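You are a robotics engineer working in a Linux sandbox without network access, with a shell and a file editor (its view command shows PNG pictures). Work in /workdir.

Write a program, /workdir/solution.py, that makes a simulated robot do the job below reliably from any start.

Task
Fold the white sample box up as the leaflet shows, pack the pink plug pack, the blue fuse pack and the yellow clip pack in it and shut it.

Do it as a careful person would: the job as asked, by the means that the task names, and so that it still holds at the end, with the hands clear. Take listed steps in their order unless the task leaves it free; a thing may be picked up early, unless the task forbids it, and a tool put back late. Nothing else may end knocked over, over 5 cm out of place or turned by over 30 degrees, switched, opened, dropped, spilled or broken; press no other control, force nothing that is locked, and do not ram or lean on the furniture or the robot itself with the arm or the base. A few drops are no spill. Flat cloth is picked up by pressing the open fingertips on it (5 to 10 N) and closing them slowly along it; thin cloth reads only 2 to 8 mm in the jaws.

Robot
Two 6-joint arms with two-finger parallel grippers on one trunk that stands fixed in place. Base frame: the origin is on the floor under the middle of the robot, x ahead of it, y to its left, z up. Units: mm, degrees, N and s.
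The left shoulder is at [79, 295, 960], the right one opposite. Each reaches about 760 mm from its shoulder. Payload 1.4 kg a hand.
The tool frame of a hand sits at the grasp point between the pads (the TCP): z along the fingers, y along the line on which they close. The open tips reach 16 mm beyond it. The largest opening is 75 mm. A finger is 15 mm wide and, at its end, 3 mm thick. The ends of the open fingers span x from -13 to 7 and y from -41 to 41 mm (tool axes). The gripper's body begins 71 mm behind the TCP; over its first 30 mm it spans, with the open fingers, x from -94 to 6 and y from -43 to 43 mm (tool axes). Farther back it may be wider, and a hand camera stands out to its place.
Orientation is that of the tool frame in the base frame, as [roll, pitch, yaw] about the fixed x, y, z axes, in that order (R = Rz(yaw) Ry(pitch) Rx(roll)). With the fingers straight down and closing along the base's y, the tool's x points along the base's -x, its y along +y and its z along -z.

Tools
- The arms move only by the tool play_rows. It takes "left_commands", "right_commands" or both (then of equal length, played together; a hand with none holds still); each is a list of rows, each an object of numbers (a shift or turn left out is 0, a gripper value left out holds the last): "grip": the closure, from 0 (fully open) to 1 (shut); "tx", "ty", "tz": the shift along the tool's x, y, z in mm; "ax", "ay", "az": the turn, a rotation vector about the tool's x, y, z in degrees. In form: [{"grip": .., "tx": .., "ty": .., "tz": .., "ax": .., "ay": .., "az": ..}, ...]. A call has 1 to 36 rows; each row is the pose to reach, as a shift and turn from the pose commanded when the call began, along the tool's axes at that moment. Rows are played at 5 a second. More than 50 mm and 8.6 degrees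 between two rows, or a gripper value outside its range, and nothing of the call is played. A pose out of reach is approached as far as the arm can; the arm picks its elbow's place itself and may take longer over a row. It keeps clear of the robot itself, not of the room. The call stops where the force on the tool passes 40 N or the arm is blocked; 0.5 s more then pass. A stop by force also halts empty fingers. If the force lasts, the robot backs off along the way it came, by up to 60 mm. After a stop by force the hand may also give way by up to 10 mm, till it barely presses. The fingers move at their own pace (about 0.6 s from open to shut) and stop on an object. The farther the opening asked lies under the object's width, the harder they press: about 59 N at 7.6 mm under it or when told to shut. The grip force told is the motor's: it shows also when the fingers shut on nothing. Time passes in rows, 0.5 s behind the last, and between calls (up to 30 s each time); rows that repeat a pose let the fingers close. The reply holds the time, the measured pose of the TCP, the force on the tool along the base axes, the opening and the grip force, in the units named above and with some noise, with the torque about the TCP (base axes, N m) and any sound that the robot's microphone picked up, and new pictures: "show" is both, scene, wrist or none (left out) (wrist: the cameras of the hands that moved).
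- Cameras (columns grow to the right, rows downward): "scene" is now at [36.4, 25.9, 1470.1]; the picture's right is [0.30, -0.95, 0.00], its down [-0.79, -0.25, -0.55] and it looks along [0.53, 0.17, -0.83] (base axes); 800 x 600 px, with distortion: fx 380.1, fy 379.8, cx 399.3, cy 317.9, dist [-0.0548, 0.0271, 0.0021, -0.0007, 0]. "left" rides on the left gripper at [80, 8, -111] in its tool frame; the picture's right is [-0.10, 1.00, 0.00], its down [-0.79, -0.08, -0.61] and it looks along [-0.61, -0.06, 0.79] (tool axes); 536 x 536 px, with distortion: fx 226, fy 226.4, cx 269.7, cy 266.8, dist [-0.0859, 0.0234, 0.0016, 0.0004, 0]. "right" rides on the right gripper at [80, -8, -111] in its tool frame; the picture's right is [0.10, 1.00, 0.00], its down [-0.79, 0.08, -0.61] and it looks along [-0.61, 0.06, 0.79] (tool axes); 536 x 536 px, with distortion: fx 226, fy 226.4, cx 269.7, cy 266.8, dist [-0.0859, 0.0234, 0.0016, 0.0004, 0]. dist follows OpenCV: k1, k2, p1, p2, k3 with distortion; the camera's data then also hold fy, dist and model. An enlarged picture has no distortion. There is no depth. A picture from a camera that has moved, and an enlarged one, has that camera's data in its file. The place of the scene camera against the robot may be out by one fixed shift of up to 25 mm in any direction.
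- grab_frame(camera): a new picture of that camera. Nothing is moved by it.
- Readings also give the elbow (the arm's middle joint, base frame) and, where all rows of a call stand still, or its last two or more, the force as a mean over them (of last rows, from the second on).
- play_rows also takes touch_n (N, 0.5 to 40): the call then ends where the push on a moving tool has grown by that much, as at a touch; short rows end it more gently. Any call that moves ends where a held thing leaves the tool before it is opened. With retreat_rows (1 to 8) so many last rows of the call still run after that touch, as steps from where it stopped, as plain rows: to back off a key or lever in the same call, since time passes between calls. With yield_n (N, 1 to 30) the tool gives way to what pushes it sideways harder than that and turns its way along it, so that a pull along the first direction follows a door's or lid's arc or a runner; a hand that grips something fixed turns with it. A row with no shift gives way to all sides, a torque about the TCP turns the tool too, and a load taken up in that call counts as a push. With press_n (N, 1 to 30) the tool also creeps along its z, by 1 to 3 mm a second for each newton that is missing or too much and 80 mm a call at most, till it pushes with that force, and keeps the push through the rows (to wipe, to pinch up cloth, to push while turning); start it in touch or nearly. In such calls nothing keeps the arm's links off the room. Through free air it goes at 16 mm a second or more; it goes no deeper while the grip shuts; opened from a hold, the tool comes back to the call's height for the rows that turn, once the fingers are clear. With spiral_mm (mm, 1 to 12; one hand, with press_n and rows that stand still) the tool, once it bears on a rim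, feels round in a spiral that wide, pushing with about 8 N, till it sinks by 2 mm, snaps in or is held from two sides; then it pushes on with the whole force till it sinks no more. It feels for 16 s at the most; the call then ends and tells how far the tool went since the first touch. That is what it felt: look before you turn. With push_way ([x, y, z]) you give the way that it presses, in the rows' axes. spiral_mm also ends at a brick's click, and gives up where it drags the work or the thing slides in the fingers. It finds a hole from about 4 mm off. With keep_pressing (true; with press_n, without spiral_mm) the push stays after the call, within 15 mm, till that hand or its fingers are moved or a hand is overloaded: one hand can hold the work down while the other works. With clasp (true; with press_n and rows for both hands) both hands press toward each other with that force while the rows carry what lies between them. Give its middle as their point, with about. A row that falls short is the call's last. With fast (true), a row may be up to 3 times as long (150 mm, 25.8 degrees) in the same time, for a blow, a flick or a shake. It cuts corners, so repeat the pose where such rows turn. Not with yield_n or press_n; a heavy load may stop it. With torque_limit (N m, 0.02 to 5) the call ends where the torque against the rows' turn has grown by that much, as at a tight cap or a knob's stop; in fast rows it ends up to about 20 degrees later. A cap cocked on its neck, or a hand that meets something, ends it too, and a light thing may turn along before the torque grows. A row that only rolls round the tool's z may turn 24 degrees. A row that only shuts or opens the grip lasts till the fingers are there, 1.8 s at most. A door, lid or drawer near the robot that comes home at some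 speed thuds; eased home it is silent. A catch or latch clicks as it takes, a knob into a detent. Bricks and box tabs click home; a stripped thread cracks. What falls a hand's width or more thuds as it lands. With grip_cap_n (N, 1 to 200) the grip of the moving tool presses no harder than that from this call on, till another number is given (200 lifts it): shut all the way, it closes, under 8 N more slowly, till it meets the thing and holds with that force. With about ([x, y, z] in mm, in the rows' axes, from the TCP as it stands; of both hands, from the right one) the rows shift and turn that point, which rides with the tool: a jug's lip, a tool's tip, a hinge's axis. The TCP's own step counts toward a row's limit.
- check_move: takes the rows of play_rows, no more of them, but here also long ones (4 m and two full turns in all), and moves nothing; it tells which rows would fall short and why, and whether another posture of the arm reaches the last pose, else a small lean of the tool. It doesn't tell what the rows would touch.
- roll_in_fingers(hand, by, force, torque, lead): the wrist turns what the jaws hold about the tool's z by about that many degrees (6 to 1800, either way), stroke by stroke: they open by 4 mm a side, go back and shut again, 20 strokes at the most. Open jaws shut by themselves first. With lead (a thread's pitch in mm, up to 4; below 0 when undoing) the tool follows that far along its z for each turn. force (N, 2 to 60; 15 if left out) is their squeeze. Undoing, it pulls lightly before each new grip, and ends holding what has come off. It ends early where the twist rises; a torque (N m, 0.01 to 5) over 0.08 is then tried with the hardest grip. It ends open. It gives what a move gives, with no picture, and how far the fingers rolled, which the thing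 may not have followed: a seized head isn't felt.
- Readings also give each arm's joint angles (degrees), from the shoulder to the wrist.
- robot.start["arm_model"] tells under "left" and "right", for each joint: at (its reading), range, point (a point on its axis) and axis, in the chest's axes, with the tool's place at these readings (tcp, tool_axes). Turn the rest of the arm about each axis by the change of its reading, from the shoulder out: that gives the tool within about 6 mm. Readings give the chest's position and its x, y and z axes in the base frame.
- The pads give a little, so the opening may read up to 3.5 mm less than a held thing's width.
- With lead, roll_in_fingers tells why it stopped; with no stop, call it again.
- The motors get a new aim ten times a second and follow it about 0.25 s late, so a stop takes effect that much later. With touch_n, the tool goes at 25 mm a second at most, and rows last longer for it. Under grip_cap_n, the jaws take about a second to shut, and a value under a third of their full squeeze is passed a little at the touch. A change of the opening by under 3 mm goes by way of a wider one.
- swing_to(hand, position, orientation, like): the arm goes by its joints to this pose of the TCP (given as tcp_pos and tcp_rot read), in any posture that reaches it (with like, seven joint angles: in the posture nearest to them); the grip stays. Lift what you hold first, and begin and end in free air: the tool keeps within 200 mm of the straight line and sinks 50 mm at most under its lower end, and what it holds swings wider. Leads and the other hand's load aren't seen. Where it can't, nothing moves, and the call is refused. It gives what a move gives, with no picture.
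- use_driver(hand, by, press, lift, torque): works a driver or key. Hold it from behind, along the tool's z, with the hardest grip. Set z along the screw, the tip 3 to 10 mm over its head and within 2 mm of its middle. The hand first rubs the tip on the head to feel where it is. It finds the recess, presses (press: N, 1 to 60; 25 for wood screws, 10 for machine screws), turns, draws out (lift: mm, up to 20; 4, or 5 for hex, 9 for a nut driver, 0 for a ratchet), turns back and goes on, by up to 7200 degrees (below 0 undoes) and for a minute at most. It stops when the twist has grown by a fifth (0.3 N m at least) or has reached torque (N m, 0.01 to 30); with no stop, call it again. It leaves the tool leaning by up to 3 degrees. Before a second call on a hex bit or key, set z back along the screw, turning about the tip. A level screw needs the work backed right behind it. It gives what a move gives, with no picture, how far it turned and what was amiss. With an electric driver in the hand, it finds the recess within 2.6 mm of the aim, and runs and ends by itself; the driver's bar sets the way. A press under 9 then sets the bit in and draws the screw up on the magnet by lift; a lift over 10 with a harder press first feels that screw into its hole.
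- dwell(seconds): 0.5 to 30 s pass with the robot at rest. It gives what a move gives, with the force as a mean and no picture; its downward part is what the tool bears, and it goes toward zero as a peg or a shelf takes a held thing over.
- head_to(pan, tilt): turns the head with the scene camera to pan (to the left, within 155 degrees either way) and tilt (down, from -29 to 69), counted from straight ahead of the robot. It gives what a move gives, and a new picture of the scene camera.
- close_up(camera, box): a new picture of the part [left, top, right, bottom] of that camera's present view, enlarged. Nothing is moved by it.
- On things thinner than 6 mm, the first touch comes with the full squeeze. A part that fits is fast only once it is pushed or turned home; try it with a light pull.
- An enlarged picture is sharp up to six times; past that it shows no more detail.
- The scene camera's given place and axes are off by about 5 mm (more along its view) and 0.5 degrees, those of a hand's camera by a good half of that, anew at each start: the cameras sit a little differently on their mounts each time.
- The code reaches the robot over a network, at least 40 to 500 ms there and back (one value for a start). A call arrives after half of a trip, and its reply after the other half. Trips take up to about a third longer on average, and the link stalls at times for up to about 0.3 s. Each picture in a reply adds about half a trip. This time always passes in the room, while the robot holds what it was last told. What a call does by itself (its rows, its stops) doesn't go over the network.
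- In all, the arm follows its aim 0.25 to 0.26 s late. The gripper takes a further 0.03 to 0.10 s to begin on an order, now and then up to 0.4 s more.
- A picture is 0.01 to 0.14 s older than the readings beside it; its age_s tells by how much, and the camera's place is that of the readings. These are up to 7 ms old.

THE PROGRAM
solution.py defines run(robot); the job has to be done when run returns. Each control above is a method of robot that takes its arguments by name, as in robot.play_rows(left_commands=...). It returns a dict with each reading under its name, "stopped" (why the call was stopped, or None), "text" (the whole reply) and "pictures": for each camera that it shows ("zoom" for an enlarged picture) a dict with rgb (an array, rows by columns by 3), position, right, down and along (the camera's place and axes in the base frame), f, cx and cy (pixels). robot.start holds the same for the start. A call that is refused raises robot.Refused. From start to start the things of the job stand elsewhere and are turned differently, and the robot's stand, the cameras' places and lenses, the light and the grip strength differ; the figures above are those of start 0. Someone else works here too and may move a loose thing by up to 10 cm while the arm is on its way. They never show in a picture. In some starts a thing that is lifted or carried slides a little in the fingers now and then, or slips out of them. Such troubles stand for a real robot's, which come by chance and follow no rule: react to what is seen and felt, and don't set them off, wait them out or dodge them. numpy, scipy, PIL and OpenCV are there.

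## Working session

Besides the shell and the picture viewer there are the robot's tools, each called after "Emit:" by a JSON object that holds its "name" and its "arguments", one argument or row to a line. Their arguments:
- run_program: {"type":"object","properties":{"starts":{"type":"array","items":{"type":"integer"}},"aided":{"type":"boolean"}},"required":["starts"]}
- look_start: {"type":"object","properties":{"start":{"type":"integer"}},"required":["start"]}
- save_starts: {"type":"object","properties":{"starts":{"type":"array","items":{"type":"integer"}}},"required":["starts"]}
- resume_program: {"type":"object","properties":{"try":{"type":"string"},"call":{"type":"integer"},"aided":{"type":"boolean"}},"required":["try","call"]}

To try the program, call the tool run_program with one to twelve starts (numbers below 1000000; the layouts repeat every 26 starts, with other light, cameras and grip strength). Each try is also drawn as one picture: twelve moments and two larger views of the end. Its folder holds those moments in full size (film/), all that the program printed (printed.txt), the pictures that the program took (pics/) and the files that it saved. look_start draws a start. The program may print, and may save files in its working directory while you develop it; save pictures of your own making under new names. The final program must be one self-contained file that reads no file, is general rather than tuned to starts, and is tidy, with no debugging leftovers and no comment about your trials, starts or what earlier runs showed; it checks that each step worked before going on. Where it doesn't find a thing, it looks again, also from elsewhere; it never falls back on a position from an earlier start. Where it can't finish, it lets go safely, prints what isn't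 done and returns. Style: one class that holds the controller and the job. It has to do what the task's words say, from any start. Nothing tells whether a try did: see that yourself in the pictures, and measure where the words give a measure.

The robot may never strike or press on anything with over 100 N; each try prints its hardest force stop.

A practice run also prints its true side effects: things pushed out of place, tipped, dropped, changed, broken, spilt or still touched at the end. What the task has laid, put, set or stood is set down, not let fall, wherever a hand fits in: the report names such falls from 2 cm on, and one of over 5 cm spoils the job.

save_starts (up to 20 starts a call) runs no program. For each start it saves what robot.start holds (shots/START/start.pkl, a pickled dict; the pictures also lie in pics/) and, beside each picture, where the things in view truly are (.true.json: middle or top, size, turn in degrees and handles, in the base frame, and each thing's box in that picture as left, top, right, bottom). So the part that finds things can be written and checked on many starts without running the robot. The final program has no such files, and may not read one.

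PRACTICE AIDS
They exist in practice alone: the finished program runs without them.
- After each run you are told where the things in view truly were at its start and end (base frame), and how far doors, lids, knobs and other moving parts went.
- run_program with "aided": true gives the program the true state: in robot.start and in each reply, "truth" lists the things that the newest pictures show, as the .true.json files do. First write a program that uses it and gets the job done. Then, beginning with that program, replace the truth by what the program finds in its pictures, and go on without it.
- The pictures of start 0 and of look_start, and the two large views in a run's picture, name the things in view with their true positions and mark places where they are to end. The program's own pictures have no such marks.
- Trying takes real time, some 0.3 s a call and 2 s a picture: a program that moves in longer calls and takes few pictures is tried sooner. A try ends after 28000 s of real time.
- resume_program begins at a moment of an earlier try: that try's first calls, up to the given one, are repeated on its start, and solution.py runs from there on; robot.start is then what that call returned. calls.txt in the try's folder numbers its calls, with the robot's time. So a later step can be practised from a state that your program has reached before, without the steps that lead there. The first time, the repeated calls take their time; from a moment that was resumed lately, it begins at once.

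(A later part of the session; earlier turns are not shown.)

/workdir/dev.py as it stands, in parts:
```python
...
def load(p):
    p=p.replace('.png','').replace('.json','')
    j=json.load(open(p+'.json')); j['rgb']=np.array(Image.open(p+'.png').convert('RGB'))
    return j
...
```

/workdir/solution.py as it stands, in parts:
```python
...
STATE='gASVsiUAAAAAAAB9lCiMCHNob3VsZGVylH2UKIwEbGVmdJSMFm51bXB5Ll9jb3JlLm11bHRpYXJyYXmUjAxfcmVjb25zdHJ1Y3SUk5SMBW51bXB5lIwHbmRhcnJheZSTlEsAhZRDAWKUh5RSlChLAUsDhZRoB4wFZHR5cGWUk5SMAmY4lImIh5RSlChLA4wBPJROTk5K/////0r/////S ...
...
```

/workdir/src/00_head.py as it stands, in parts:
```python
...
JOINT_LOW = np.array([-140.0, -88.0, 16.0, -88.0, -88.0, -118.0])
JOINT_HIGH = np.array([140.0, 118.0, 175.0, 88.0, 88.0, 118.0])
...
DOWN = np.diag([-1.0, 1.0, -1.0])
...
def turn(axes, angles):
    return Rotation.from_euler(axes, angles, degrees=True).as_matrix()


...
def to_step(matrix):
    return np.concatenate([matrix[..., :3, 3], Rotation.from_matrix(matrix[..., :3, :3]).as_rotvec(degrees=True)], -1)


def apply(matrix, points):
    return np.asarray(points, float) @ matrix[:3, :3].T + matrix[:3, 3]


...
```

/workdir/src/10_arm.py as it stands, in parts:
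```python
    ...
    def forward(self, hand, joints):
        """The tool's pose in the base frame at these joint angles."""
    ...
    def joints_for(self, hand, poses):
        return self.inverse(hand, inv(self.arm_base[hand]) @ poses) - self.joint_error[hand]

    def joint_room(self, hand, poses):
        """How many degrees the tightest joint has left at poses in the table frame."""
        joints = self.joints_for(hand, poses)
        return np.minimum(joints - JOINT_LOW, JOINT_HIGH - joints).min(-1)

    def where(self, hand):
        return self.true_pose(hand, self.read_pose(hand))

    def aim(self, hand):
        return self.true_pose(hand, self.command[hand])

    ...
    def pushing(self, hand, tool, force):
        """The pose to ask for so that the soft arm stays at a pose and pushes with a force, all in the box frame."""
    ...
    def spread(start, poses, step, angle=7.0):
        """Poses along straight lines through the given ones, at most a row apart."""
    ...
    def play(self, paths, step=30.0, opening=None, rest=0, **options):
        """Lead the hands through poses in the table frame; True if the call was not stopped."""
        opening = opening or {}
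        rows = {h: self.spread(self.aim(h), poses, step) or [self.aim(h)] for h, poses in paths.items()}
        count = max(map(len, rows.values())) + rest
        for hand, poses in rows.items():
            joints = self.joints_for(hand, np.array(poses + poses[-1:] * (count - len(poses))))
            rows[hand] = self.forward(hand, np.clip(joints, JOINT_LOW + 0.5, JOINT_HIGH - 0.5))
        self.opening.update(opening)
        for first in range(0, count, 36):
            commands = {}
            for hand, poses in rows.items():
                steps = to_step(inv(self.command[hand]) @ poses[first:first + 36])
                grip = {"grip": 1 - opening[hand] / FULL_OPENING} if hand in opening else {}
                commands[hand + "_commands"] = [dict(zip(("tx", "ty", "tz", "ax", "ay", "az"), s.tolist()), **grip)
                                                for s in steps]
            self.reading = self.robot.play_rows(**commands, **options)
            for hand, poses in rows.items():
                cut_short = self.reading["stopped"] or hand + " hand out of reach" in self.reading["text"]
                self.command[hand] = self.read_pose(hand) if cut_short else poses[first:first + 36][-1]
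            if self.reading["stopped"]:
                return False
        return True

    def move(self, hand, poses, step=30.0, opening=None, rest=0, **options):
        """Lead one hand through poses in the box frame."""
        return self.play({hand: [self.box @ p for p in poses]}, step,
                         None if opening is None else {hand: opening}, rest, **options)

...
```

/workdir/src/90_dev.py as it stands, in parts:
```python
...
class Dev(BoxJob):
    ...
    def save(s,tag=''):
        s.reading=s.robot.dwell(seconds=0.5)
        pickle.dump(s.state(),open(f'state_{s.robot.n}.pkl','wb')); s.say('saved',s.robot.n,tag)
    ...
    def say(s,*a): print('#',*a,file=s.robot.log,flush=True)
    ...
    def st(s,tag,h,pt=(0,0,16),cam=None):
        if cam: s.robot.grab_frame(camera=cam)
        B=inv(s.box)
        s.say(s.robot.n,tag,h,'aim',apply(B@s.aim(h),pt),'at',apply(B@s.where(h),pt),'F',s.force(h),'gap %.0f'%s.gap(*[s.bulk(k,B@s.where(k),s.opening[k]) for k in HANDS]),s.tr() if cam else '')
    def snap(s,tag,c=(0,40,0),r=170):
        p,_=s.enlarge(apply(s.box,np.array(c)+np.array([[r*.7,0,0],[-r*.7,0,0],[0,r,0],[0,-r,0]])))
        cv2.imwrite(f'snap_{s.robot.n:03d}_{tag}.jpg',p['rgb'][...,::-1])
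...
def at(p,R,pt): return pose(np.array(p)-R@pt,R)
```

```bash
cd /workdir && cat src/20_see.py src/90_dev.py build.py lg; cat exp/e3.py; cat exp/e9.py
```

```text
    # ---------------------------------------------------------------- the cameras

    @staticmethod
    def camera_pose(picture):
        axes = np.array([picture["right"], picture["down"], picture["along"]], float).T
        return pose(picture["position"], Rotation.from_matrix(axes).as_matrix())

    @staticmethod
    def project(picture, camera, points):
        local = (np.asarray(points, float) - camera[:3, 3]) @ camera[:3, :3]
        depth = np.maximum(local[..., 2], 0.35 * norm(local, axis=-1))
        x, y = local[..., 0] / depth, local[..., 1] / depth
        if picture.get("dist") is not None:
            k1, k2, p1, p2, k3 = picture["dist"]
            r2 = x * x + y * y
            k = 1 + r2 * (k1 + r2 * (k2 + r2 * k3))
            x, y = x * k + 2 * p1 * x * y + p2 * (r2 + 2 * x * x), y * k + p1 * (r2 + 2 * y * y) + 2 * p2 * x * y
        return np.stack([picture["f"] * x + picture["cx"], picture.get("fy", picture["f"]) * y + picture["cy"]], -1)

    @staticmethod
    def whiteness(picture, blur):
        return cv2.GaussianBlur(np.asarray(picture["rgb"]).min(2).astype(np.float32), (0, 0), blur)

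    @staticmethod
    def sample(image, pixels):
        return map_coordinates(image, [pixels[..., 1], pixels[..., 0]], order=1, mode="nearest")

    def top_view(self, picture, camera, image, xs, ys, height):
        """The image as seen from straight above on a level plane: rows along y, columns along x."""
        x, y = np.meshgrid(xs, ys)
        pixels = self.project(picture, camera, np.stack([x, y, np.full(x.shape, height)], -1)).astype(np.float32)
        return cv2.remap(image, pixels[..., 0], pixels[..., 1], cv2.INTER_LINEAR)

    def enlarge(self, points):
        """An enlarged scene picture that holds these points of the table frame, and its camera in that frame."""
        pixels = self.project(self.scene, self.scene_base @ self.camera_pose(self.scene), points)
        size = np.array(self.scene["rgb"].shape[1::-1])
        half = size * np.clip((np.ptp(pixels, axis=0) / size).max() * 0.55, 1 / 12, 0.5)
        middle = np.clip((pixels.min(0) + pixels.max(0)) / 2, half, size - half)
        reply = self.robot.close_up(camera="scene", box=[int(v) for v in (*(middle - half), *(middle + half))])
        picture = reply["pictures"]["zoom"]
        return picture, self.scene_base @ self.camera_pose(picture)

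    def hand_view(self, hand):
        """A picture of a hand's camera, and that camera in the table frame."""
        picture = self.robot.grab_frame(camera=hand)["pictures"][hand]
        read = self.camera_pose(picture) @ inv(self.mount[hand])
        return picture, self.true_pose(hand, read) @ self.mount[hand] @ from_step(self.mount_error[hand])

    # ---------------------------------------------------------------- finding the flat blank

    @staticmethod
    def blank_mask(xs, ys, yaw=0.0):
        """Which cells of a grid the flat blank covers."""
        mask = np.zeros((len(ys), len(xs)), np.uint8)
        for _, _, _, outline in PANELS.values():
            corners = (np.array(outline) @ turn("z", yaw)[:2, :2].T - [xs[0], ys[0]]) / (xs[1] - xs[0])
            cv2.fillPoly(mask, [np.round(corners * 16).astype(np.int32)], 1, shift=4)
        return mask

    @staticmethod
    def rim_points(outline, spacing):
        """Points along an outline, and their outward normals."""
        corners = np.c_[outline, np.zeros(len(outline))]
        points, normals = [], []
        for a, b in zip(corners, np.roll(corners, -1, 0)):
            count = int(norm(b - a) / spacing)
            points += [a + (b - a) * (k + 0.5) / count for k in range(count)]
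            normals += [np.cross(unit(b - a), [0, 0, 1])] * count
        return np.array(points), np.array(normals)

    def blank_edges(self):
        """The cut edges of the flat blank."""
        grid = np.arange(-300, 300, 0.5)
        mask = self.blank_mask(grid, grid)
        points, normals = map(np.vstack, zip(*[self.rim_points(p[3], 4.0) for p in PANELS.values()]))
        beyond = np.round((points + 1.5 * normals + 300) * 2).astype(int)
        cut = mask[beyond[:, 1], beyond[:, 0]] == 0
        return map(np.vstack, zip((points[cut], normals[cut]), *[self.rim_points(slot, 4.0) for slot in SLOTS]))

    def search_blank(self, picture):
        """The blank's rough pose in the base frame, and how well its shape matches there."""
        camera, image = self.camera_pose(picture), self.whiteness(picture, 1.0)
        xs, ys, grid = np.arange(0, 1000, 6.0), np.arange(-700, 800, 6.0), np.arange(-282, 283, 6.0)
        heights = np.arange(600, 901, 30.0)
        views = [self.top_view(picture, camera, image, xs, ys, z) for z in heights]
        best = (0.0, None)
        for yaw in range(-60, 61, 4):
            inside = self.blank_mask(grid, grid, yaw)
            around = cv2.dilate(inside, np.ones((7, 7), np.uint8)) - inside
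            rim = inside - cv2.erode(inside, np.ones((7, 7), np.uint8))
            kernel = (inside / inside.sum() + rim / rim.sum() - 2 * around / around.sum()).astype(np.float32) / 2
            for z, view in zip(heights, views):
                _, score, _, (col, row) = cv2.minMaxLoc(cv2.filter2D(view, -1, kernel, borderType=cv2.BORDER_REPLICATE))
                if score > best[0]:
                    best = (score, pose([xs[col], ys[row], z - CARD], turn("z", yaw)))
        return best

    def fit_blank(self, picture, camera, slack, on_hand=False):
        """The camera's pose against the flat blank, from a guess; also the share of its edges that were found."""
        points, normals = self.blank_edges()
        size = np.array(picture["rgb"].shape[1::-1])

        def outline(guess, every=1):
            at, out = points[::every].copy(), normals[::every]
            at[:, 2] = np.where(((guess[:3, 3] - at) * out).sum(1) > 0, 0.0, CARD)
            pixels = self.project(picture, guess, at)
            along = unit(self.project(picture, guess, at + np.cross([0, 0, 0.5], out)) - pixels)
            seen = ((pixels > 6) & (pixels < size - 6)).all(1)
            if on_hand:
                seen &= ~self.behind_own_hand(picture, pixels)
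            return at[seen], pixels[seen], along[seen, ::-1] * [-1, 1]

        def contrast(guess):
            _, pixels, out = outline(guess, 3)
            return np.clip(self.sample(soft, pixels - 5 * out) - self.sample(soft, pixels + 5 * out), -20, 80).sum()

        soft, sharp = self.whiteness(picture, 3.0), self.whiteness(picture, 0.7)
        tries = np.linspace(-slack, slack, 13)
        camera = max((camera @ from_step([0, 0, 0, x, y, z]) for x in tries for y in tries for z in (-3, 0, 3)),
                     key=contrast)
        for reach in (14, 10, 6, 3, 3):
            at, pixels, out = outline(camera)
            offsets = np.arange(-reach, reach + 0.01, 0.25)
            line = pixels[:, None] + out[:, None] * offsets[:, None]
            fall = self.sample(sharp, line - out[:, None]) - self.sample(sharp, line + out[:, None])
            pick = (fall * np.exp(-(offsets / max(1.7 * reach, 12)) ** 2)).argmax(1)
            found = (fall.max(1) > 15) & (pick > 0) & (pick < len(offsets) - 1)
            if found.sum() < 40:
                return camera, 0.0
            edge = line[found, pick[found]]
            fit = least_squares(lambda s: ((self.project(picture, camera @ from_step(s), at[found]) - edge)
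                                           * out[found]).sum(1), np.zeros(6), loss="cauchy", f_scale=reach / 6)
            camera = camera @ from_step(fit.x)
        return camera, (abs(fit.fun) < 1.5).sum() / len(at)

    @staticmethod
    def behind_own_hand(picture, pixels):
        """Which pixels of a hand's camera its own gripper may cover."""
        x, y = abs(pixels[..., 0] - picture["cx"]) / picture["f"], (pixels[..., 1] - picture["cy"]) / picture["f"]
        return (y > -0.19) & (x < 0.52 + y)

    def find_blank(self):
        """Find the flat blank with the scene camera and lay the table frame on it."""
        for pan, tilt in ((8, 58), (35, 58), (-25, 58), (8, 42)):
            self.reading = self.robot.head_to(pan=pan, tilt=tilt)
            self.scene = self.reading["pictures"]["scene"]
            score, guess = self.search_blank(self.scene)
            if score < 15:
                continue
            self.scene_base = inv(guess)
            picture, camera = self.enlarge([(x, y, 0) for x in (-125, 125) for y in (-165, 260)])
            camera, share = self.fit_blank(picture, camera, 1.2)
            if share > 0.6:
                self.scene_base = camera @ inv(self.camera_pose(picture))
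                seen = inv(self.scene_base)
                self.table = pose(seen[:3, 3], turn("z", np.degrees(np.arctan2(seen[1, 0], seen[0, 0]))))
                self.arm_base = {h: inv(self.table) for h in HANDS}
                return
        raise Stuck("the flat box was not found")

    # ---------------------------------------------------------------- learning where the hands truly are

    def sight_fingertips(self, hand):
        """Note the rays from a hand's camera to its open fingertips, seen against the white card."""
        view = self.robot.start["pictures"][hand]
        half = self.reading[hand + "_gripper_width"] / 2 + 1.4
        tips = np.array([[6.5, -half, 15.5], [6.5, half, 15.5]])
        middle = self.project(view, self.mount[hand], tips).mean(0)
        reply = self.robot.close_up(camera=hand, box=[int(v) for v in (*(middle - 85), *(middle + 85))])
        picture = reply["pictures"]["zoom"]
        image, rays = self.whiteness(picture, 0.7), []
        for u, v in self.project(picture, self.mount[hand], tips):
            cols, rows = np.arange(u - 40, u + 40, 0.25), np.arange(v - 40, v + 50, 0.25)
            patch = self.sample(image, np.stack(np.meshgrid(cols, rows), -1))
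            dark, light = np.percentile(patch, (3, 70))
            _, labels, stats, _ = cv2.connectedComponentsWithStats((patch < (dark + light) / 2).astype(np.uint8))
            finger = 1 + stats[1:, cv2.CC_STAT_AREA].argmax()
            top = stats[finger, cv2.CC_STAT_TOP]
            across = cols[labels[min(top + 32, len(rows) - 1)] == finger]
            if top == 0 or light - dark < 40 or not 32 <= len(across) <= 100:
                return False
            rays.append([(across.mean() - picture["cx"]) / picture["f"], (rows[top] - picture["cy"]) / picture["f"]])
        self.tip_rays[hand] = tips, np.array(rays)
        return True

    def fit_arm(self, hand):
        """Fit the errors of an arm's joints, base and camera mount to all its sightings of the blank."""
        reads, cameras = map(np.array, zip(*self.sightings[hand]))
        joints = self.inverse(hand, reads)
        usual = np.array([0.7, 0.7, 1, 4, 4, 4, 20, 20, 20, 0.6, 0.6, 1.2, 2.5, 2.5, 2.5, 0.3, 0.3, 0.3])
        shoulder = pose(self.shoulder[hand])

        def misfit(scaled):
            errors = scaled * usual
            self.joint_error[hand], self.mount_error[hand] = errors[:6], errors[12:]
            self.arm_base[hand] = inv(self.table) @ shoulder @ from_step(errors[6:12]) @ inv(shoulder)
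            tool_in_camera = inv(self.mount[hand] @ from_step(errors[12:]))
            tools = self.arm_base[hand] @ self.forward(hand, joints + errors[:6])
            parts = [(to_step(inv(tools) @ cameras @ tool_in_camera) / [1, 1, 1, 0.3, 0.3, 0.3]).ravel(), scaled]
            if hand in self.tip_rays:
                tips = apply(tool_in_camera, self.tip_rays[hand][0])
                parts.append((tips[:, :2] / tips[:, 2:] - self.tip_rays[hand][1]).ravel() / 0.001)
            return np.concatenate(parts)

        return misfit(least_squares(misfit, np.zeros(18), loss="soft_l1", f_scale=3.0).x)

import pickle, base64, time
np.set_printoptions(precision=1,suppress=True,linewidth=200)
TN={'':'floor','front wall':'front','wall top':'rim','inner wall':'inner','back wall':'back','lid':'lid','lid flap':'flap'}
for a,b in (('left','near'),('right','far')):
    TN.update({a+' side':b+' side',a+' front ear':b+' front ear',a+' back ear':b+' back ear',a+' lid wing':b+' wing'})
def short(n): return ''.join(w[0] for w in n.split()).upper() if ' ' in n else n
class Spy:
    def __init__(s,r,n=0): s.r=r; s.n=n; s.start=r.start; s.Refused=r.Refused; s.truth={}; s.fresh={}; s.log=open('log.txt','w'); s.calls=[]
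    def __getattr__(s,k):
        f=getattr(s.r,k)
        def g(**kw):
            s.n+=1
            r=f(**kw)
            for t in r.get('truth') or []:
                n=t['name']
                if n.startswith('white sample box') and n[17:] in TN: n=TN[n[17:]]
                s.truth[n]=t
            if r.get('truth'): s.fresh={TN.get(t['name'][17:]):t for t in r['truth'] if t['name'].startswith('white sample box')}
            odd=[l for l in r['text'].split('\n') if not l.startswith(('left_','right_','clock','chest','head')) and 'joints allow' not in l and 'an f, cx' not in l]
            print(s.n,k,r.get('clock'),[ (np.array(r[h+'_wrist_force']).tolist(),r[h+'_gripper_width']) for h in HANDS if h+'_wrist_force' in r],odd,r.get('stopped') or '',file=s.log,flush=True)
            for c,p in (r.get('pictures') or {}).items(): p['call']=s.n
            return r
        return g
class Dev(BoxJob):
    def __init__(s,robot,state=None):
        if state:
            s.__dict__.update(pickle.loads(base64.b64decode(state))); s.robot=Spy(robot,s.ncall); s.reading=s.saved_reading
            s.scene['rgb']=np.zeros((600,800,3),np.uint8)
        else: super().__init__(Spy(robot))
    def state(s):
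        d={k:v for k,v in s.__dict__.items() if k not in('robot','reading')}
        d['saved_reading']={k:v for k,v in s.reading.items() if k not in('pictures','truth')}; d['ncall']=s.robot.n
        d['scene']={k:v for k,v in s.scene.items() if k!='rgb'}
        return d
    def save(s,tag=''):
        s.reading=s.robot.dwell(seconds=0.5)
        pickle.dump(s.state(),open(f'state_{s.robot.n}.pkl','wb')); s.say('saved',s.robot.n,tag)
    def play(s,*a,**k):
        r=super().play(*a,**k)
        s.robot.calls.append((s.robot.n,dict(s.command),{k:v for k,v in s.reading.items() if k not in('pictures','truth','text')}))
        pickle.dump(s.robot.calls,open('calls.pkl','wb')); return r
    def say(s,*a): print('#',*a,file=s.robot.log,flush=True)
    def tr(s):
        f=s.robot.fresh
        o=' '.join(f"{short(n)}={t['now']:.0f}" for n,t in f.items() if n and 'now' in t and abs(t['now'])>0.5)
        if 'floor' in f: t=f['floor']; o+=f" | box {t['centre']} {t['yaw']} tilt {t.get('tilt')}"
        return o
    def st(s,tag,h,pt=(0,0,16),cam=None):
        if cam: s.robot.grab_frame(camera=cam)
        B=inv(s.box)
        s.say(s.robot.n,tag,h,'aim',apply(B@s.aim(h),pt),'at',apply(B@s.where(h),pt),'F',s.force(h),'gap %.0f'%s.gap(*[s.bulk(k,B@s.where(k),s.opening[k]) for k in HANDS]),s.tr() if cam else '')
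    def snap(s,tag,c=(0,40,0),r=170):
        p,_=s.enlarge(apply(s.box,np.array(c)+np.array([[r*.7,0,0],[-r*.7,0,0],[0,r,0],[0,-r,0]])))
        cv2.imwrite(f'snap_{s.robot.n:03d}_{tag}.jpg',p['rgb'][...,::-1])
def tool(p,yaw=0,lx=0,ly=0,pt=(0,0,16)):
    R=Rotation.from_rotvec([-ly,lx,0],degrees=True).as_matrix()@turn('z',yaw)@DOWN
    return pose(np.array(p)-R@pt,R)
def at(p,R,pt): return pose(np.array(p)-R@pt,R)
import sys,glob,base64
parts=sorted(glob.glob('src/[0-8]*.py'))
src=''.join(open(p).read() for p in parts)
if len(sys.argv)>1:
    src+='\n'+open('src/90_dev.py').read()
    src+='\nSTATE=%r\n'%(base64.b64encode(open(sys.argv[2],'rb').read()).decode() if len(sys.argv)>2 else None)
    src+=open(sys.argv[1]).read()
else: src=src.rstrip()+'\n\n\ndef run(robot):\n    BoxJob(robot).run()\n'
compile(src,'solution.py','exec')
open('solution.py','w').write(src)
open('core.py','w').write(''.join(open(p).read() for p in parts))
#!/bin/sh
d=${1:-$(ls -d /workdir/runs/* | tail -1)}; echo $d; grep -v '\[\] $' $d/log.txt | grep -v "grab_frame\|\[''\] $" | cut -c1-${W:-260}
def tool(p,yaw=0,lx=0,ly=0,pt=(0,0,16)):
    # lx,ly: lean of the hand's body toward +x / +y of the box
    R=Rotation.from_rotvec([-ly,lx,0],degrees=True).as_matrix()@turn('z',yaw)@DOWN
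    return pose(np.array(p)-R@pt,R)
def run(robot):
    j=Dev(robot); t0=time.time()
    for h,s in (('left',1),('right',-1)): j.swing(h,pose([230,s*430,1000],DOWN))
    j.find_blank(); j.say('table',j.table[:3,3],to_step(j.table)[5],time.time()-t0)
    for h,s in (('left',1),('right',-1)):
        sh=apply(inv(j.table),j.shoulder[h]); u=unit(sh[:2]); az=np.degrees(np.arctan2(-u[1],-u[0])); v=np.array([-u[1],u[0]])
        for k,(p,yaw,a,b) in enumerate([([0,20,110],0,25,0),([-20,0,45],0,25,0),([60,0,40],-40,30,0),([-60,0,40],40,15,20),([0,60*s,40],40,30,-20),([0,-60,40],-40,40,20),([0,0,40],0,40,0)]):
            l=a*u+b*v; P=tool(p,az+yaw,*l)
            j.move(h,[P],rest=1)
            pic,cam=j.hand_view(h); cam2,share=j.fit_blank(pic,cam,7 if k==0 else 2,True)
            if share>.6: j.sightings[h].append((j.camera_pose(pic)@inv(j.mount[h]),cam2))
            if k and h not in j.tip_rays: j.say('tips',j.sight_fingertips(h))
            r=j.fit_arm(h)
            j.say(h,k,'room %.0f'%j.joint_room(h,P),'share %.2f'%share,'pred err',to_step(j.mount[h]@inv(cam)@cam2@inv(j.mount[h])),j.joint_error[h],j.mount_error[h],'%.0f'%(time.time()-t0))
        j.say(r[:42].reshape(-1,6).std(0),r[-4:])
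        j.move(h,[tool([-60,s*220,150],az,*(20*u))],opening=0)
    j.save()
def run(robot):
    j=Dev(robot,STATE)
    pt=(6,0,16); h='right'
    R=turn('x',50)@turn('z',90)@DOWN
    j.move(h,[at([15,-35,40],R,pt),at([15,-35,6],R,pt)],opening=60)
    j.move(h,[at([15,-35,0],R,pt),j.pushing(h,at([15,-35,3],R,pt),[0,0,-18])],step=6,rest=2); j.st('press',h,pt)
    h='left'; w=60; pt=(0,w/2,16); y=35
    R=turn('y',-8)@turn('z',90)@DOWN
    j.say('room',j.joint_room(h,at([-122,y,0],R,pt)),R@[0,1,0])
    if j.joint_room(h,at([-122,y,0],R,pt))<3: R=turn('y',-8)@turn('z',-90)@DOWN; pt=(0,-w/2,16); y=45
    j.move(h,[at([-122,y+100,100],R,pt),at([-122,y,50],R,pt),at([-121,y,10],R,pt)],opening=w); j.st('above',h,pt)
    j.move(h,[j.pushing(h,at([-120,y,0],R,pt),[0,0,-1.5])],step=3,rest=1); j.st('down',h,pt)
    j.save()
    def arc(a,r=43): return np.array([-71.5-r*np.cos(np.radians(a)),y,r*np.sin(np.radians(a))])
    def frc(a,n,t): c,s=np.cos(np.radians(a)),np.sin(np.radians(a)); return np.array([c*n+s*t,0,-s*n+c*t])
    j.move(h,[j.pushing(h,at(arc(0),R,pt),[6,0,-1.5])],step=6,rest=1); j.st('push',h,pt)
    j.move(h,[j.pushing(h,at(arc(a),R,pt),frc(a,6,1.5)) for a in (8,16,24,32,40)],step=30); j.st('lift',h,pt,h)
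    j.robot.close_up(camera=h,box=[160,150,380,370])
    j.move(h,[at(arc(40,52),R,pt),at([-125,y,30],R,pt)],step=10); j.st('off',h,pt,h)
    j.robot.dwell(seconds=10); j.st('later',h,pt,h)
    j.save()
```

View /workdir/start0/pics/000_scene.png

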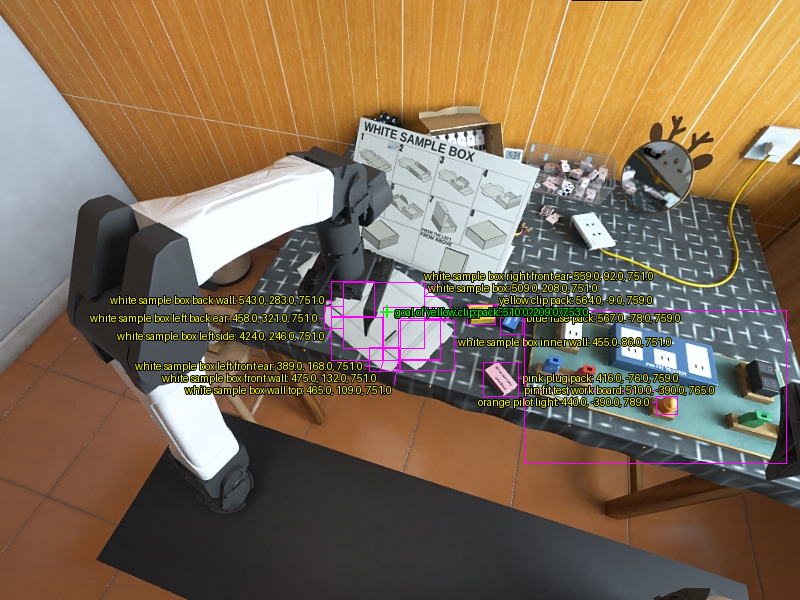

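```bash
cd /workdir && ls pics exp runs; cat exp/e8.py; ./lg runs/010_start7; cat shots/7/pics/*scene*.true.json | head -c 5000
```

```text
exp:
base.py
e1.py
e2.py
e3.py
e4.py
e5.py
e6.py
e7.py
e8.py
e9.py

pics:
m.png
rect.png

runs:
002_start0
003_start0
004_start10
004_start2
005_start7
006_start7
007_start7
008_start7
009_start7
010_start7
011_start7
def run(robot):
    j=Dev(robot,STATE)
    h='right'
    for lean in (8,):
        R=turn('x',lean)@DOWN
        w=60; pt=(0,-w/2,16); dz=-4
        j.say('room',j.joint_room(h,at([0,-160,0],R,pt)))
        j.move(h,[at([0,-160,50],R,pt),at([0,-160,10],R,pt)],opening=w)
        j.move(h,[at([0,-160,dz],R,pt)],step=3,rest=2); j.st('down',h,pt)
        for y in (-150,-140,-130):
            j.move(h,[at([0,y,dz],R,pt)],step=3,rest=2); j.st('push',h,pt,h)
        j.robot.close_up(camera=h,box=[160,180,290,310])
        for z in (0,5,10,15,25,35):
            j.move(h,[at([0,y,z],R,pt)],step=5,rest=2); j.st('lift',h,pt,h)
            if z==10: j.robot.close_up(camera=h,box=[160,180,290,310])
        j.robot.close_up(camera=h,box=[160,180,290,310])
    j.st('hold','left')
    j.save()
runs/010_start7
# room 47.5611097757357
# 42 down right aim [  -0. -160.   -4.] at [   1.9 -161.     0.8] F [-0.5 -0.3  3. ] 
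# 44 push right aim [   0. -150.   -4.] at [   1.2 -157.6    1. ] F [-1.3 -1.8  1.8]  | box [458.0, 42.0, 751.0] -5.0 tilt 0
# 46 push right aim [  -0. -140.   -4.] at [   1.4 -150.3    1. ] F [-0.3 -2.2  1.6]  | box [458.0, 42.0, 751.0] -5.0 tilt 0
# 48 push right aim [  -0. -130.   -4.] at [   1.4 -149.5    1. ] F [-2.  -4.6  1.7]  | box [459.0, 42.0, 751.0] -5.0 tilt 0
# 51 lift right aim [   0. -130.   -0.] at [   1.4 -149.4    1.2] F [ 0.5 -3.9  0.6]  | box [459.0, 42.0, 751.0] -5.0 tilt 0
# 53 lift right aim [   0. -130.    5.] at [   1.5 -149.4    3.3] F [-0.3 -4.3 -0.5] front=1 | box [459.0, 42.0, 751.0] -5.0 tilt 0
# 55 lift right aim [  -0. -130.   10.] at [   1.6 -149.6    5.4] F [ 1.9 -2.7 -0.7] front=2 | box [459.0, 42.0, 751.0] -5.0 tilt 0
# 58 lift right aim [   0. -130.   15.] at [   1.7 -149.8    9. ] F [ 1.2 -2.5 -1.1] inner=1 rim=1 front=3 | box [459.0, 42.0, 751.0] -5.0 tilt 0
# 60 lift right aim [  -0. -130.   25.] at [  -4.1 -135.8   19.9] F [-0.6 -0.4 -0.3] rim=1 inner=1 | box [459.0, 42.0, 751.0] -5.0 tilt 0
# 62 lift right aim [  -0. -130.   35.] at [   0.2 -132.8   30. ] F [-0.2  0.1 -0.5] rim=1 inner=1 | box [459.0, 42.0, 751.0] -5.0 tilt 0
# 63 hold left aim [  0.   35.4 -31.1] at [ 5.5 33.6  6.9] F [-3.8  4.7 13.8] 
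# saved 64 
{"time_s": 0.0, "things": [{"name": "white sample box", "centre": [458.0, 43.0, 751.0], "size": [143.0, 123.0, 3.0], "yaw": -5.0, "tilt": 0, "foot_top_z": [750.0, 753.0], "box": [319, 290, 376, 345]}, {"name": "pink plug pack", "centre": [357.0, -225.0, 759.0], "size": [62.0, 36.0, 19.0], "yaw": -95.0, "tilt": 0, "foot_top_z": [750.0, 769.0], "box": [468, 326, 505, 349]}, {"name": "white sample box inside", "top": [458.0, 44.0, 753.0], "size": [116.0, 86.0], "yaw": -5.0}, {"name": "blue fuse pack", "centre": [452.0, -289.0, 759.0], "size": [50.0, 30.0, 18.0], "yaw": 8.0, "tilt": 0, "foot_top_z": [750.0, 768.0], "box": [493, 280, 517, 306]}, {"name": "yellow clip pack", "centre": [484.0, -187.0, 759.0], "size": [55.0, 40.0, 19.0], "yaw": -68.0, "tilt": 0, "foot_top_z": [750.0, 769.0], "box": [437, 271, 470, 300]}, {"name": "blue trial plug", "centre": [405.0, -365.0, 794.0], "size": [28.0, 16.0, 58.0], "yaw": -90.0, "tilt": 0, "foot_top_z": [764.0, 823.0], "box": [544, 287, 559, 306]}, {"name": "white sample box left side", "centre": [365.0, 50.0, 751.0], "moves": "turns", "axis": [0.08, 1.0, 0.0], "pivot": [387.0, 49.0, 751.0], "now": -0.0, "shut_open": [90.0, 0.0], "box": [312, 342, 376, 367]}, {"name": "white sample box left front ear", "centre": [358.0, -35.0, 751.0], "handles": [[365.0, -56.0, 751.0]], "moves": "turns", "axis": [-1.0, 0.08, 0.0], "pivot": [360.0, -8.0, 751.0], "now": -0.0, "shut_open": [90.0, 0.0], "box": [374, 342, 404, 363]}, {"name": "red trial plug", "centre": [405.0, -430.0, 794.0], "size": [28.0, 16.0, 58.0], "yaw": -90.0, "tilt": 0, "foot_top_z": [764.0, 823.0], "box": [574, 282, 597, 302]}, {"name": "white sample box left back ear", "centre": [372.0, 133.0, 751.0], "handles": [[383.0, 150.0, 751.0]], "moves": "turns", "axis": [1.0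, -0.08, 0.0], "pivot": [370.0, 108.0, 751.0], "now": 0.0, "shut_open": [90.0, 0.0], "box": [286, 348, 313, 367]}, {"name": "white sample box inner wall", "centre": [447.0, -90.0, 751.0], "handles": [[446.0, -103.0, 751.0]], "moves": "turns", "axis": [-1.0, 0.08, 0.0], "pivot": [449.0, -68.0, 751.0], "now": 0.0, "shut_open": [90.0, 0.0], "box": [397, 281, 423, 340]}, {"name": "white twin adaptor", "centre": [507.0, -400.0, 786.0], "size": [36.0, 66.0, 42.0], "yaw": -90.0, "tilt": 0, "foot_top_z": [764.0, 807.0]}, {"name": "white sample box front wall", "centre": [451.0, -40.0, 751.0], "moves": "turns", "axis": [-1.0, 0.08, 0.0], "pivot": [453.0, -19.0, 751.0], "now": -0.0, "shut_open": [90.0, 0.0], "box": [375, 279, 398, 343]}, {"name": "white sample box wall top", "centre": [449.0, -65.0, 751.0], "moves": "turns", "axis": [-1.0, 0.08, 0.0], "pivot": [449.0, -62.0, 751.0], "now": -0.0, "shut_open": [90.0, 0.0], "box": [393, 281, 401, 340]}, {"name": "white sample box back wall", "centre": [465.0, 126.0, 751.0], "moves": "turns", "axis": [1.0, -0.08, 0.0], "pivot": [463.0, 104.0, 751.0], "now": -0.0, "shut_open": [90.0, 0.0], "box": [288, 340, 297, 348]}, {"name": "white sample box left lid wing", "centre": [389.0, 213.0, 751.0], "handles": [[379.0, 223.0, 751.0]], "moves": "turns", "axis": [0.08, 1.0, 0.0], "pivot": [405.0, 209.0, 751.0], "now": 0.0, "shut_open": [90.0, 0.0], "box": [234, 346, 286, 365]}]}
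```

```bash
cd /workdir && cat > exp/e10.py <<'E'
def run(robot):
    j=Dev(robot,STATE)
    h='left'; w=58; y=0
    R0=turn('z',-90)@DOWN
    R=turn('y',-2)@R0; pt=(0,w/2,16)
    x=-62
    j.say('room',j.joint_room(h,at([x,y,0],R,pt)),R@[0,1,0])
    j.move(h,[at([x,y+100,100],R,pt),at([x,y,50],R,pt),at([x,y,10],R,pt)],opening=w,rest=1); j.st('above',h,pt)
    j.move(h,[at([x,y,-3],R,pt)],step=4,rest=1); j.st('down',h,pt)
    j.move(h,[j.pushing(h,at([x,y,3],R,pt),[0,0,-14])],step=10,rest=2); j.st('press',h,pt)
    j.say('rot err',to_step(inv(at([x,y,3],R,pt))@j.where(h)))
    j.save()
    j.move(h,[],opening=30,rest=8,grip_cap_n=6)
    w=j.reading['left_gripper_width']; pt=(0,w/2,16); j.st('closed %.1f'%w,h,pt,h)
    x=apply(j.where(h),pt)[0]
    for a in (5,12,20,30):
        R=turn('y',a)@R0
        j.move(h,[j.pushing(h,at([x,y,3],R,pt),[0,0,-14])],step=10); j.st('roll %d w %.1f'%(a,j.reading['left_gripper_width']),h,pt,h)
    j.snap('end',(-70,0,20),100)
    j.save()
E
python3 build.py exp/e10.py runs/005_start7/state_37.pkl
```

```text
(no output)
```

Emit:
{"name": "resume_program", "arguments": {
  "try": "runs/005_start7",
  "call": 37,
  "aided": true
}}

```text
start 7: the program crashed; ended at 82 s after 13 calls; force stops 0; side effects: sample box is still touched; picture: runs/012_start7/film.png
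truly, at the start (base frame, mm): white sample box middle [458.0, 43.0, 751.0], turned -5.0 degrees; pink plug pack middle [357.0, -225.0, 759.0], turned -95.0 degrees; white sample box inside top [458.0, 44.0, 753.0], turned -5.0 degrees; blue fuse pack middle [452.0, -289.0, 759.0], turned 8.0 degrees; yellow clip pack middle [484.0, -187.0, 759.0], turned -68.0 degrees; blue trial plug middle [405.0, -365.0, 794.0], turned -90.0 degrees; white sample box left side middle [365.0, 50.0, 751.0], turned to -0.0 degrees (shut 90.0, open 0.0); white sample box left front ear middle [358.0, -35.0, 751.0], turned to -0.0 degrees (shut 90.0, open 0.0); red trial plug middle [405.0, -430.0, 794.0], turned -90.0 degrees; white sample box left back ear middle [372.0, 133.0, 751.0], turned to 0.0 degrees (shut 90.0, open 0.0); white sample box inner wall middle [447.0, -90.0, 751.0], turned to 0.0 degrees (shut 90.0, open 0.0); white twin adaptor middle [507.0, -400.0, 786.0], turned -90.0 degrees; white sample box front wall middle [451.0, -40.0, 751.0], turned to -0.0 degrees (shut 90.0, open 0.0); white sample box wall top middle [449.0, -65.0, 751.0], turned to -0.0 degrees (shut 90.0, open 0.0); white sample box back wall middle [465.0, 126.0, 751.0], turned to -0.0 degrees (shut 90.0, open 0.0); white sample box left lid wing middle [389.0, 213.0, 751.0], turned to 0.0 degrees (shut 90.0, open 0.0)
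truly, at the end (base frame, mm): white sample box middle [455.0, 42.0, 751.0], turned -5.0 degrees; pink plug pack middle [357.0, -225.0, 759.0], turned -95.0 degrees; white sample box inside top [455.0, 44.0, 753.0], turned -5.0 degrees; blue fuse pack middle [452.0, -289.0, 759.0], turned 8.0 degrees; yellow clip pack middle [484.0, -187.0, 759.0], turned -68.0 degrees; white sample box left side middle [362.0, 51.0, 751.0], turned to 0.1 degrees (shut 90.0, open 0.0); white sample box left front ear middle [355.0, -34.0, 752.0], turned to 0.0 degrees (shut 90.0, open 0.0); white sample box left back ear middle [370.0, 133.0, 752.0], turned to 0.1 degrees (shut 90.0, open 0.0); white sample box front wall middle [448.0, -41.0, 752.0], turned to 0.0 degrees (shut 90.0, open 0.0); white sample box back wall middle [463.0, 125.0, 752.0], turned to 0.1 degrees (shut 90.0, open 0.0); white sample box wall top middle [445.0, -65.0, 752.0], turned to -0.0 degrees (shut 90.0, open 0.0); white sample box inner wall middle [443.0, -90.0, 752.0], turned to -0.0 degrees (shut 90.0, open 0.0); white sample box left lid wing middle [388.0, 213.0, 752.0], turned to 0.0 degrees (shut 90.0, open 0.0); white sample box right side middle [548.0, 34.0, 752.0], turned to -0.0 degrees (shut 90.0, open 0.0); white sample box lid middle [470.0, 203.0, 752.0], turned to -0.1 degrees (shut 90.0, open 0.0); white sample box right front ear middle [540.0, -51.0, 752.0], turned to 0.0 degrees (shut 90.0, open 0.0)
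truly, parts that move: white sample box left side turns from 90 (shut) to 0 (open) degrees: -0 at the start, -0 to 7.9 on the way, 0.1 at the end; white sample box left front ear turns from 90 (shut) to 0 (open) degrees: -0 at the start, -0 to -0 on the way, 0 at the end; white sample box left back ear turns from 90 (shut) to 0 (open) degrees: 0 at the start, 0 to 0.1 on the way, 0.1 at the end; white sample box inner wall turns from 90 (shut) to 0 (open) degrees: 0 at the start, 0 to 0 on the way, -0 at the end; white sample box front wall turns from 90 (shut) to 0 (open) degrees: -0 at the start, -0 to 0.1 on the way, 0 at the end; white sample box wall top turns from 90 (shut) to 0 (open) degrees: -0 at the start, -0 to -0 on the way, -0 at the end; white sample box back wall turns from 90 (shut) to 0 (open) degrees: -0 at the start, -0 to 0.1 on the way, 0.1 at the end; white sample box left lid wing turns from 90 (shut) to 0 (open) degrees: 0 at the start, 0 to 0 on the way, 0 at the end
Traceback (most recent call last):
  File "solution.py", line 539, in run
    j.move(h,[j.pushing(h,at([x,y,3],R,pt),[0,0,-14])],step=10); j.st('roll %d w %.1f'%(a,j.reading['left_gripper_width']),h,pt,h)
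    ~~~~~~^^^^^^^^^^^^^^^^^^^^^^^^^^^^^^^^^^^^^^^^^^^^^^^^^^^^^
  File "solution.py", line 245, in move
    return self.play({hand: [self.box @ p for p in poses]}, step,
           ~~~~~~~~~^^^^^^^^^^^^^^^^^^^^^^^^^^^^^^^^^^^^^^^^^^^^^
  File "solution.py", line 500, in play
    r=super().play(*a,**k)
  File "solution.py", line 235, in play
    self.reading = self.robot.play_rows(**commands, **options)
                   ~~~~~~~~~~~~~~~~~~~~^^^^^^^^^^^^^^^^^^^^^^^
  File "solution.py", line 474, in g
    r=f(**kw)
Refused: row 2 steps farther than a row can; nothing moved
```

```bash
cd /workdir && ./lg
```

```text
/workdir/runs/012_start7
# room 42.20132663254651 [1. 0. 0.]
# 38 above left aim [-62.   0.  10.] at [-60.5  -2.3  13.1] F [-0.4  0.4  0.6] gap 66 
# 39 down left aim [-62.  -0.  -3.] at [-62.   -1.1   3.5] F [-0.5 -0.1  3. ] gap 70 
# 40 press left aim [-97.8  20.8 -37.3] at [-63.4   1.2   2.5] F [-0.1 -1.3 13.9] gap 72 
# rot err [ 1.2 -1.3  0.4  0.1  0.6  0.5]
# saved 41 
# 43 closed 49.3 left aim [-102.2   20.8  -36.9] at [-68.    1.6   2.4] F [-0.6 -0.9 14.8] gap 71 NS=1 | box [458.0, 43.0, 751.0] -5.0 tilt 0
# 45 roll 5 w 49.0 left aim [-94.8  16.4 -35.7] at [-68.    1.5   2.5] F [-1.3 -0.9 12. ] gap 67 NS=8 | box [458.0, 43.0, 751.0] -5.0 tilt 0
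# 47 roll 12 w 30.1 left aim [-85.5  12.1 -36.4] at [-60.7   0.4   1.9] F [2.9 1.4 8. ] gap 61  | box [456.0, 42.0, 751.0] -5.0 tilt 0
# 49 roll 20 w 29.1 left aim [-74.9   7.7 -39.1] at [-60.9  -0.1   0.9] F [-1.3  0.8 13.3] gap 65  | box [455.0, 42.0, 751.0] -5.0 tilt 0
```

```bash
cd /workdir && ls runs/012_start7/pics runs/012_start7/film | head -40; python3 -c "
import pickle,numpy as np
for n,c,r in pickle.load(open('runs/012_start7/calls.pkl','rb')):
    print(n,r['clock'],r['left_wrist_force'],r['left_torque'],r['left_gripper_width'],r['left_grip_force'],r['left_tcp_rot'],r['left_joint angles'])
"
```

```text
runs/012_start7/film:
00_59s.png
01_59s.png
02_64s.png
03_64s.png
04_64s.png
05_76s.png
06_76s.png
07_82s.png
08_82s.png
09_82s.png
10_82s.png
11_82s.png

runs/012_start7/pics:
056_left.json
056_left.png
058_left.json
058_left.png
060_left.json
060_left.png
063_left.json
063_left.png
38 64.1 [-0.4, 0.4, 0.6] [0.01, 0.0, -0.01] 57.6 0.0 [179.6, -2.2, 84.4] [44.0, 46.2, 0.0, 86.8, 48.1, 91.9, -51.6]
39 65.7 [-0.5, -0.1, 3.0] [-0.03, -0.02, -0.03] 57.6 0.2 [179.8, -2.3, 84.4] [44.0, 47.1, 0.0, 87.6, 46.6, 92.0, -51.5]
40 67.8 [-0.9, -1.8, 14.7] [-0.1, -0.4, -0.02] 57.6 0.4 [179.8, -3.0, 84.0] [44.2, 47.2, 0.0, 87.9, 46.6, 92.5, -51.8]
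42 76.2 [-0.8, -0.5, 15.6] [-0.15, -0.42, 0.0] 49.3 7.2 [179.3, -3.5, 83.8] [44.5, 47.0, 0.0, 88.4, 46.2, 93.2, -51.7]
44 77.5 [-1.4, -0.8, 12.0] [-0.13, -0.46, 0.01] 49.0 6.5 [-174.5, -4.0, 83.4] [43.1, 51.4, 0.0, 79.5, 55.9, 89.9, -53.3]
46 79.9 [3.0, 1.2, 8.0] [-0.07, 0.08, 0.1] 30.1 0.0 [-168.1, -3.5, 82.7] [41.1, 57.9, 0.0, 67.2, 66.7, 86.3, -56.3]
48 81.7 [-1.2, 0.9, 13.3] [-0.13, -0.24, -0.03] 29.1 0.0 [-159.9, -2.6, 82.0] [39.2, 66.7, 0.0, 51.1, 80.8, 81.8, -59.6]
```

```bash
cd /workdir && python3 -c "
from PIL import Image
ims=[Image.open(f'runs/012_start7/pics/{n}_left.png').crop((150,170,390,350)).resize((720,540),Image.LANCZOS) for n in ('056','058')]
o=Image.new('RGB',(1440,540))
for i,m in enumerate(ims): o.paste(m,(720*i,0))
o.save('pics/m.png')"
```

```text
(no output)
```

View /workdir/pics/m.png

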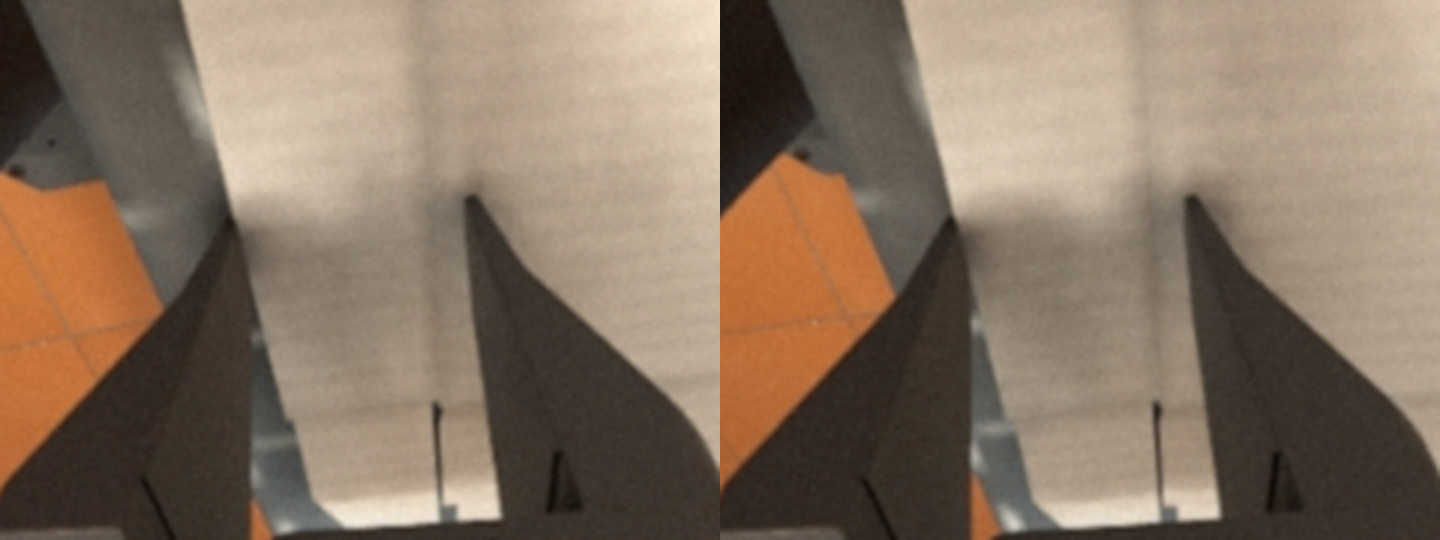

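```bash
cd /workdir && python3 - <<'E'
s=open('src/10_arm.py').read()
old=s[s.index("        rows = {h: self.spread(self.aim(h)"):s.index("        self.opening.update(opening)")]
new='''        rows = {}
        for hand, poses in paths.items():
            joints = self.joints_for(hand, np.array(self.spread(self.aim(hand), poses, step) or [self.aim(hand)]))
            reachable = self.forward(hand, np.clip(joints, JOINT_LOW + 0.5, JOINT_HIGH - 0.5))
            rows[hand] = self.spread(self.command[hand], reachable, 46.0, 8.0)
        count = max(map(len, rows.values())) + rest
        rows = {h: np.array(poses + poses[-1:] * (count - len(poses))) for h, poses in rows.items()}
'''
s=s.replace(old,new); open('src/10_arm.py','w').write(s)
E
cat > exp/e11.py <<'E'
def run(robot):
    j=Dev(robot,STATE)
    pt=(-6,0,16); h='right'
    R=turn('x',30)@turn('z',-90)@DOWN
    j.say('room',j.joint_room(h,at([15,-35,0],R,pt)))
    j.move(h,[at([15,-35,40],R,pt),at([15,-35,6],R,pt)],opening=70)
    j.move(h,[at([15,-35,0],R,pt),j.pushing(h,at([15,-35,3],R,pt),[0,0,-16])],step=10,rest=2); j.st('press',h,pt)
    j.say('rot err',to_step(inv(at([15,-35,3],R,pt))@j.where(h)))
    h='left'; w=40; y=45
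    R=turn('y',-5)@turn('x',-10)@turn('z',-90)@DOWN; pt=(7,-w/2,16)
    j.move(h,[at([-122,y+100,100],R,pt),at([-122,y,50],R,pt),at([-120,y,10],R,pt)],opening=w); j.st('above',h,pt)
    j.move(h,[at([-119,y,-2],R,pt),j.pushing(h,at([-119,y,0],R,pt),[0,0,-2])],step=4,rest=1); j.st('down',h,pt)
    j.save()
    def arc(a,r=43): return np.array([-71.5-r*np.cos(np.radians(a)),y,r*np.sin(np.radians(a))])
    def frc(a,n,t): c,s=np.cos(np.radians(a)),np.sin(np.radians(a)); return np.array([c*n+s*t,0,-s*n+c*t])
    j.move(h,[j.pushing(h,at(arc(0),R,pt),[2,0,-2]),j.pushing(h,at(arc(0),R,pt),[5,0,-1.5])],step=10,rest=1); j.st('push',h,pt,h)
    j.move(h,[j.pushing(h,at(arc(a),R,pt),frc(a,5,1.5)) for a in (8,16,24,32,40)],step=30); j.st('lift',h,pt,h)
    j.say(j.reading['left_torque'])
    j.robot.close_up(camera=h,box=[160,150,380,370])
    j.save()
    j.move(h,[at(arc(40,45),R,pt),at([-125,y,25],R,pt)],step=10); j.st('off',h,pt,h)
    j.robot.dwell(seconds=10); j.st('later',h,pt,h)
    j.save()
E
python3 build.py exp/e11.py runs/005_start7/state_37.pkl
```

```text
(no output)
```

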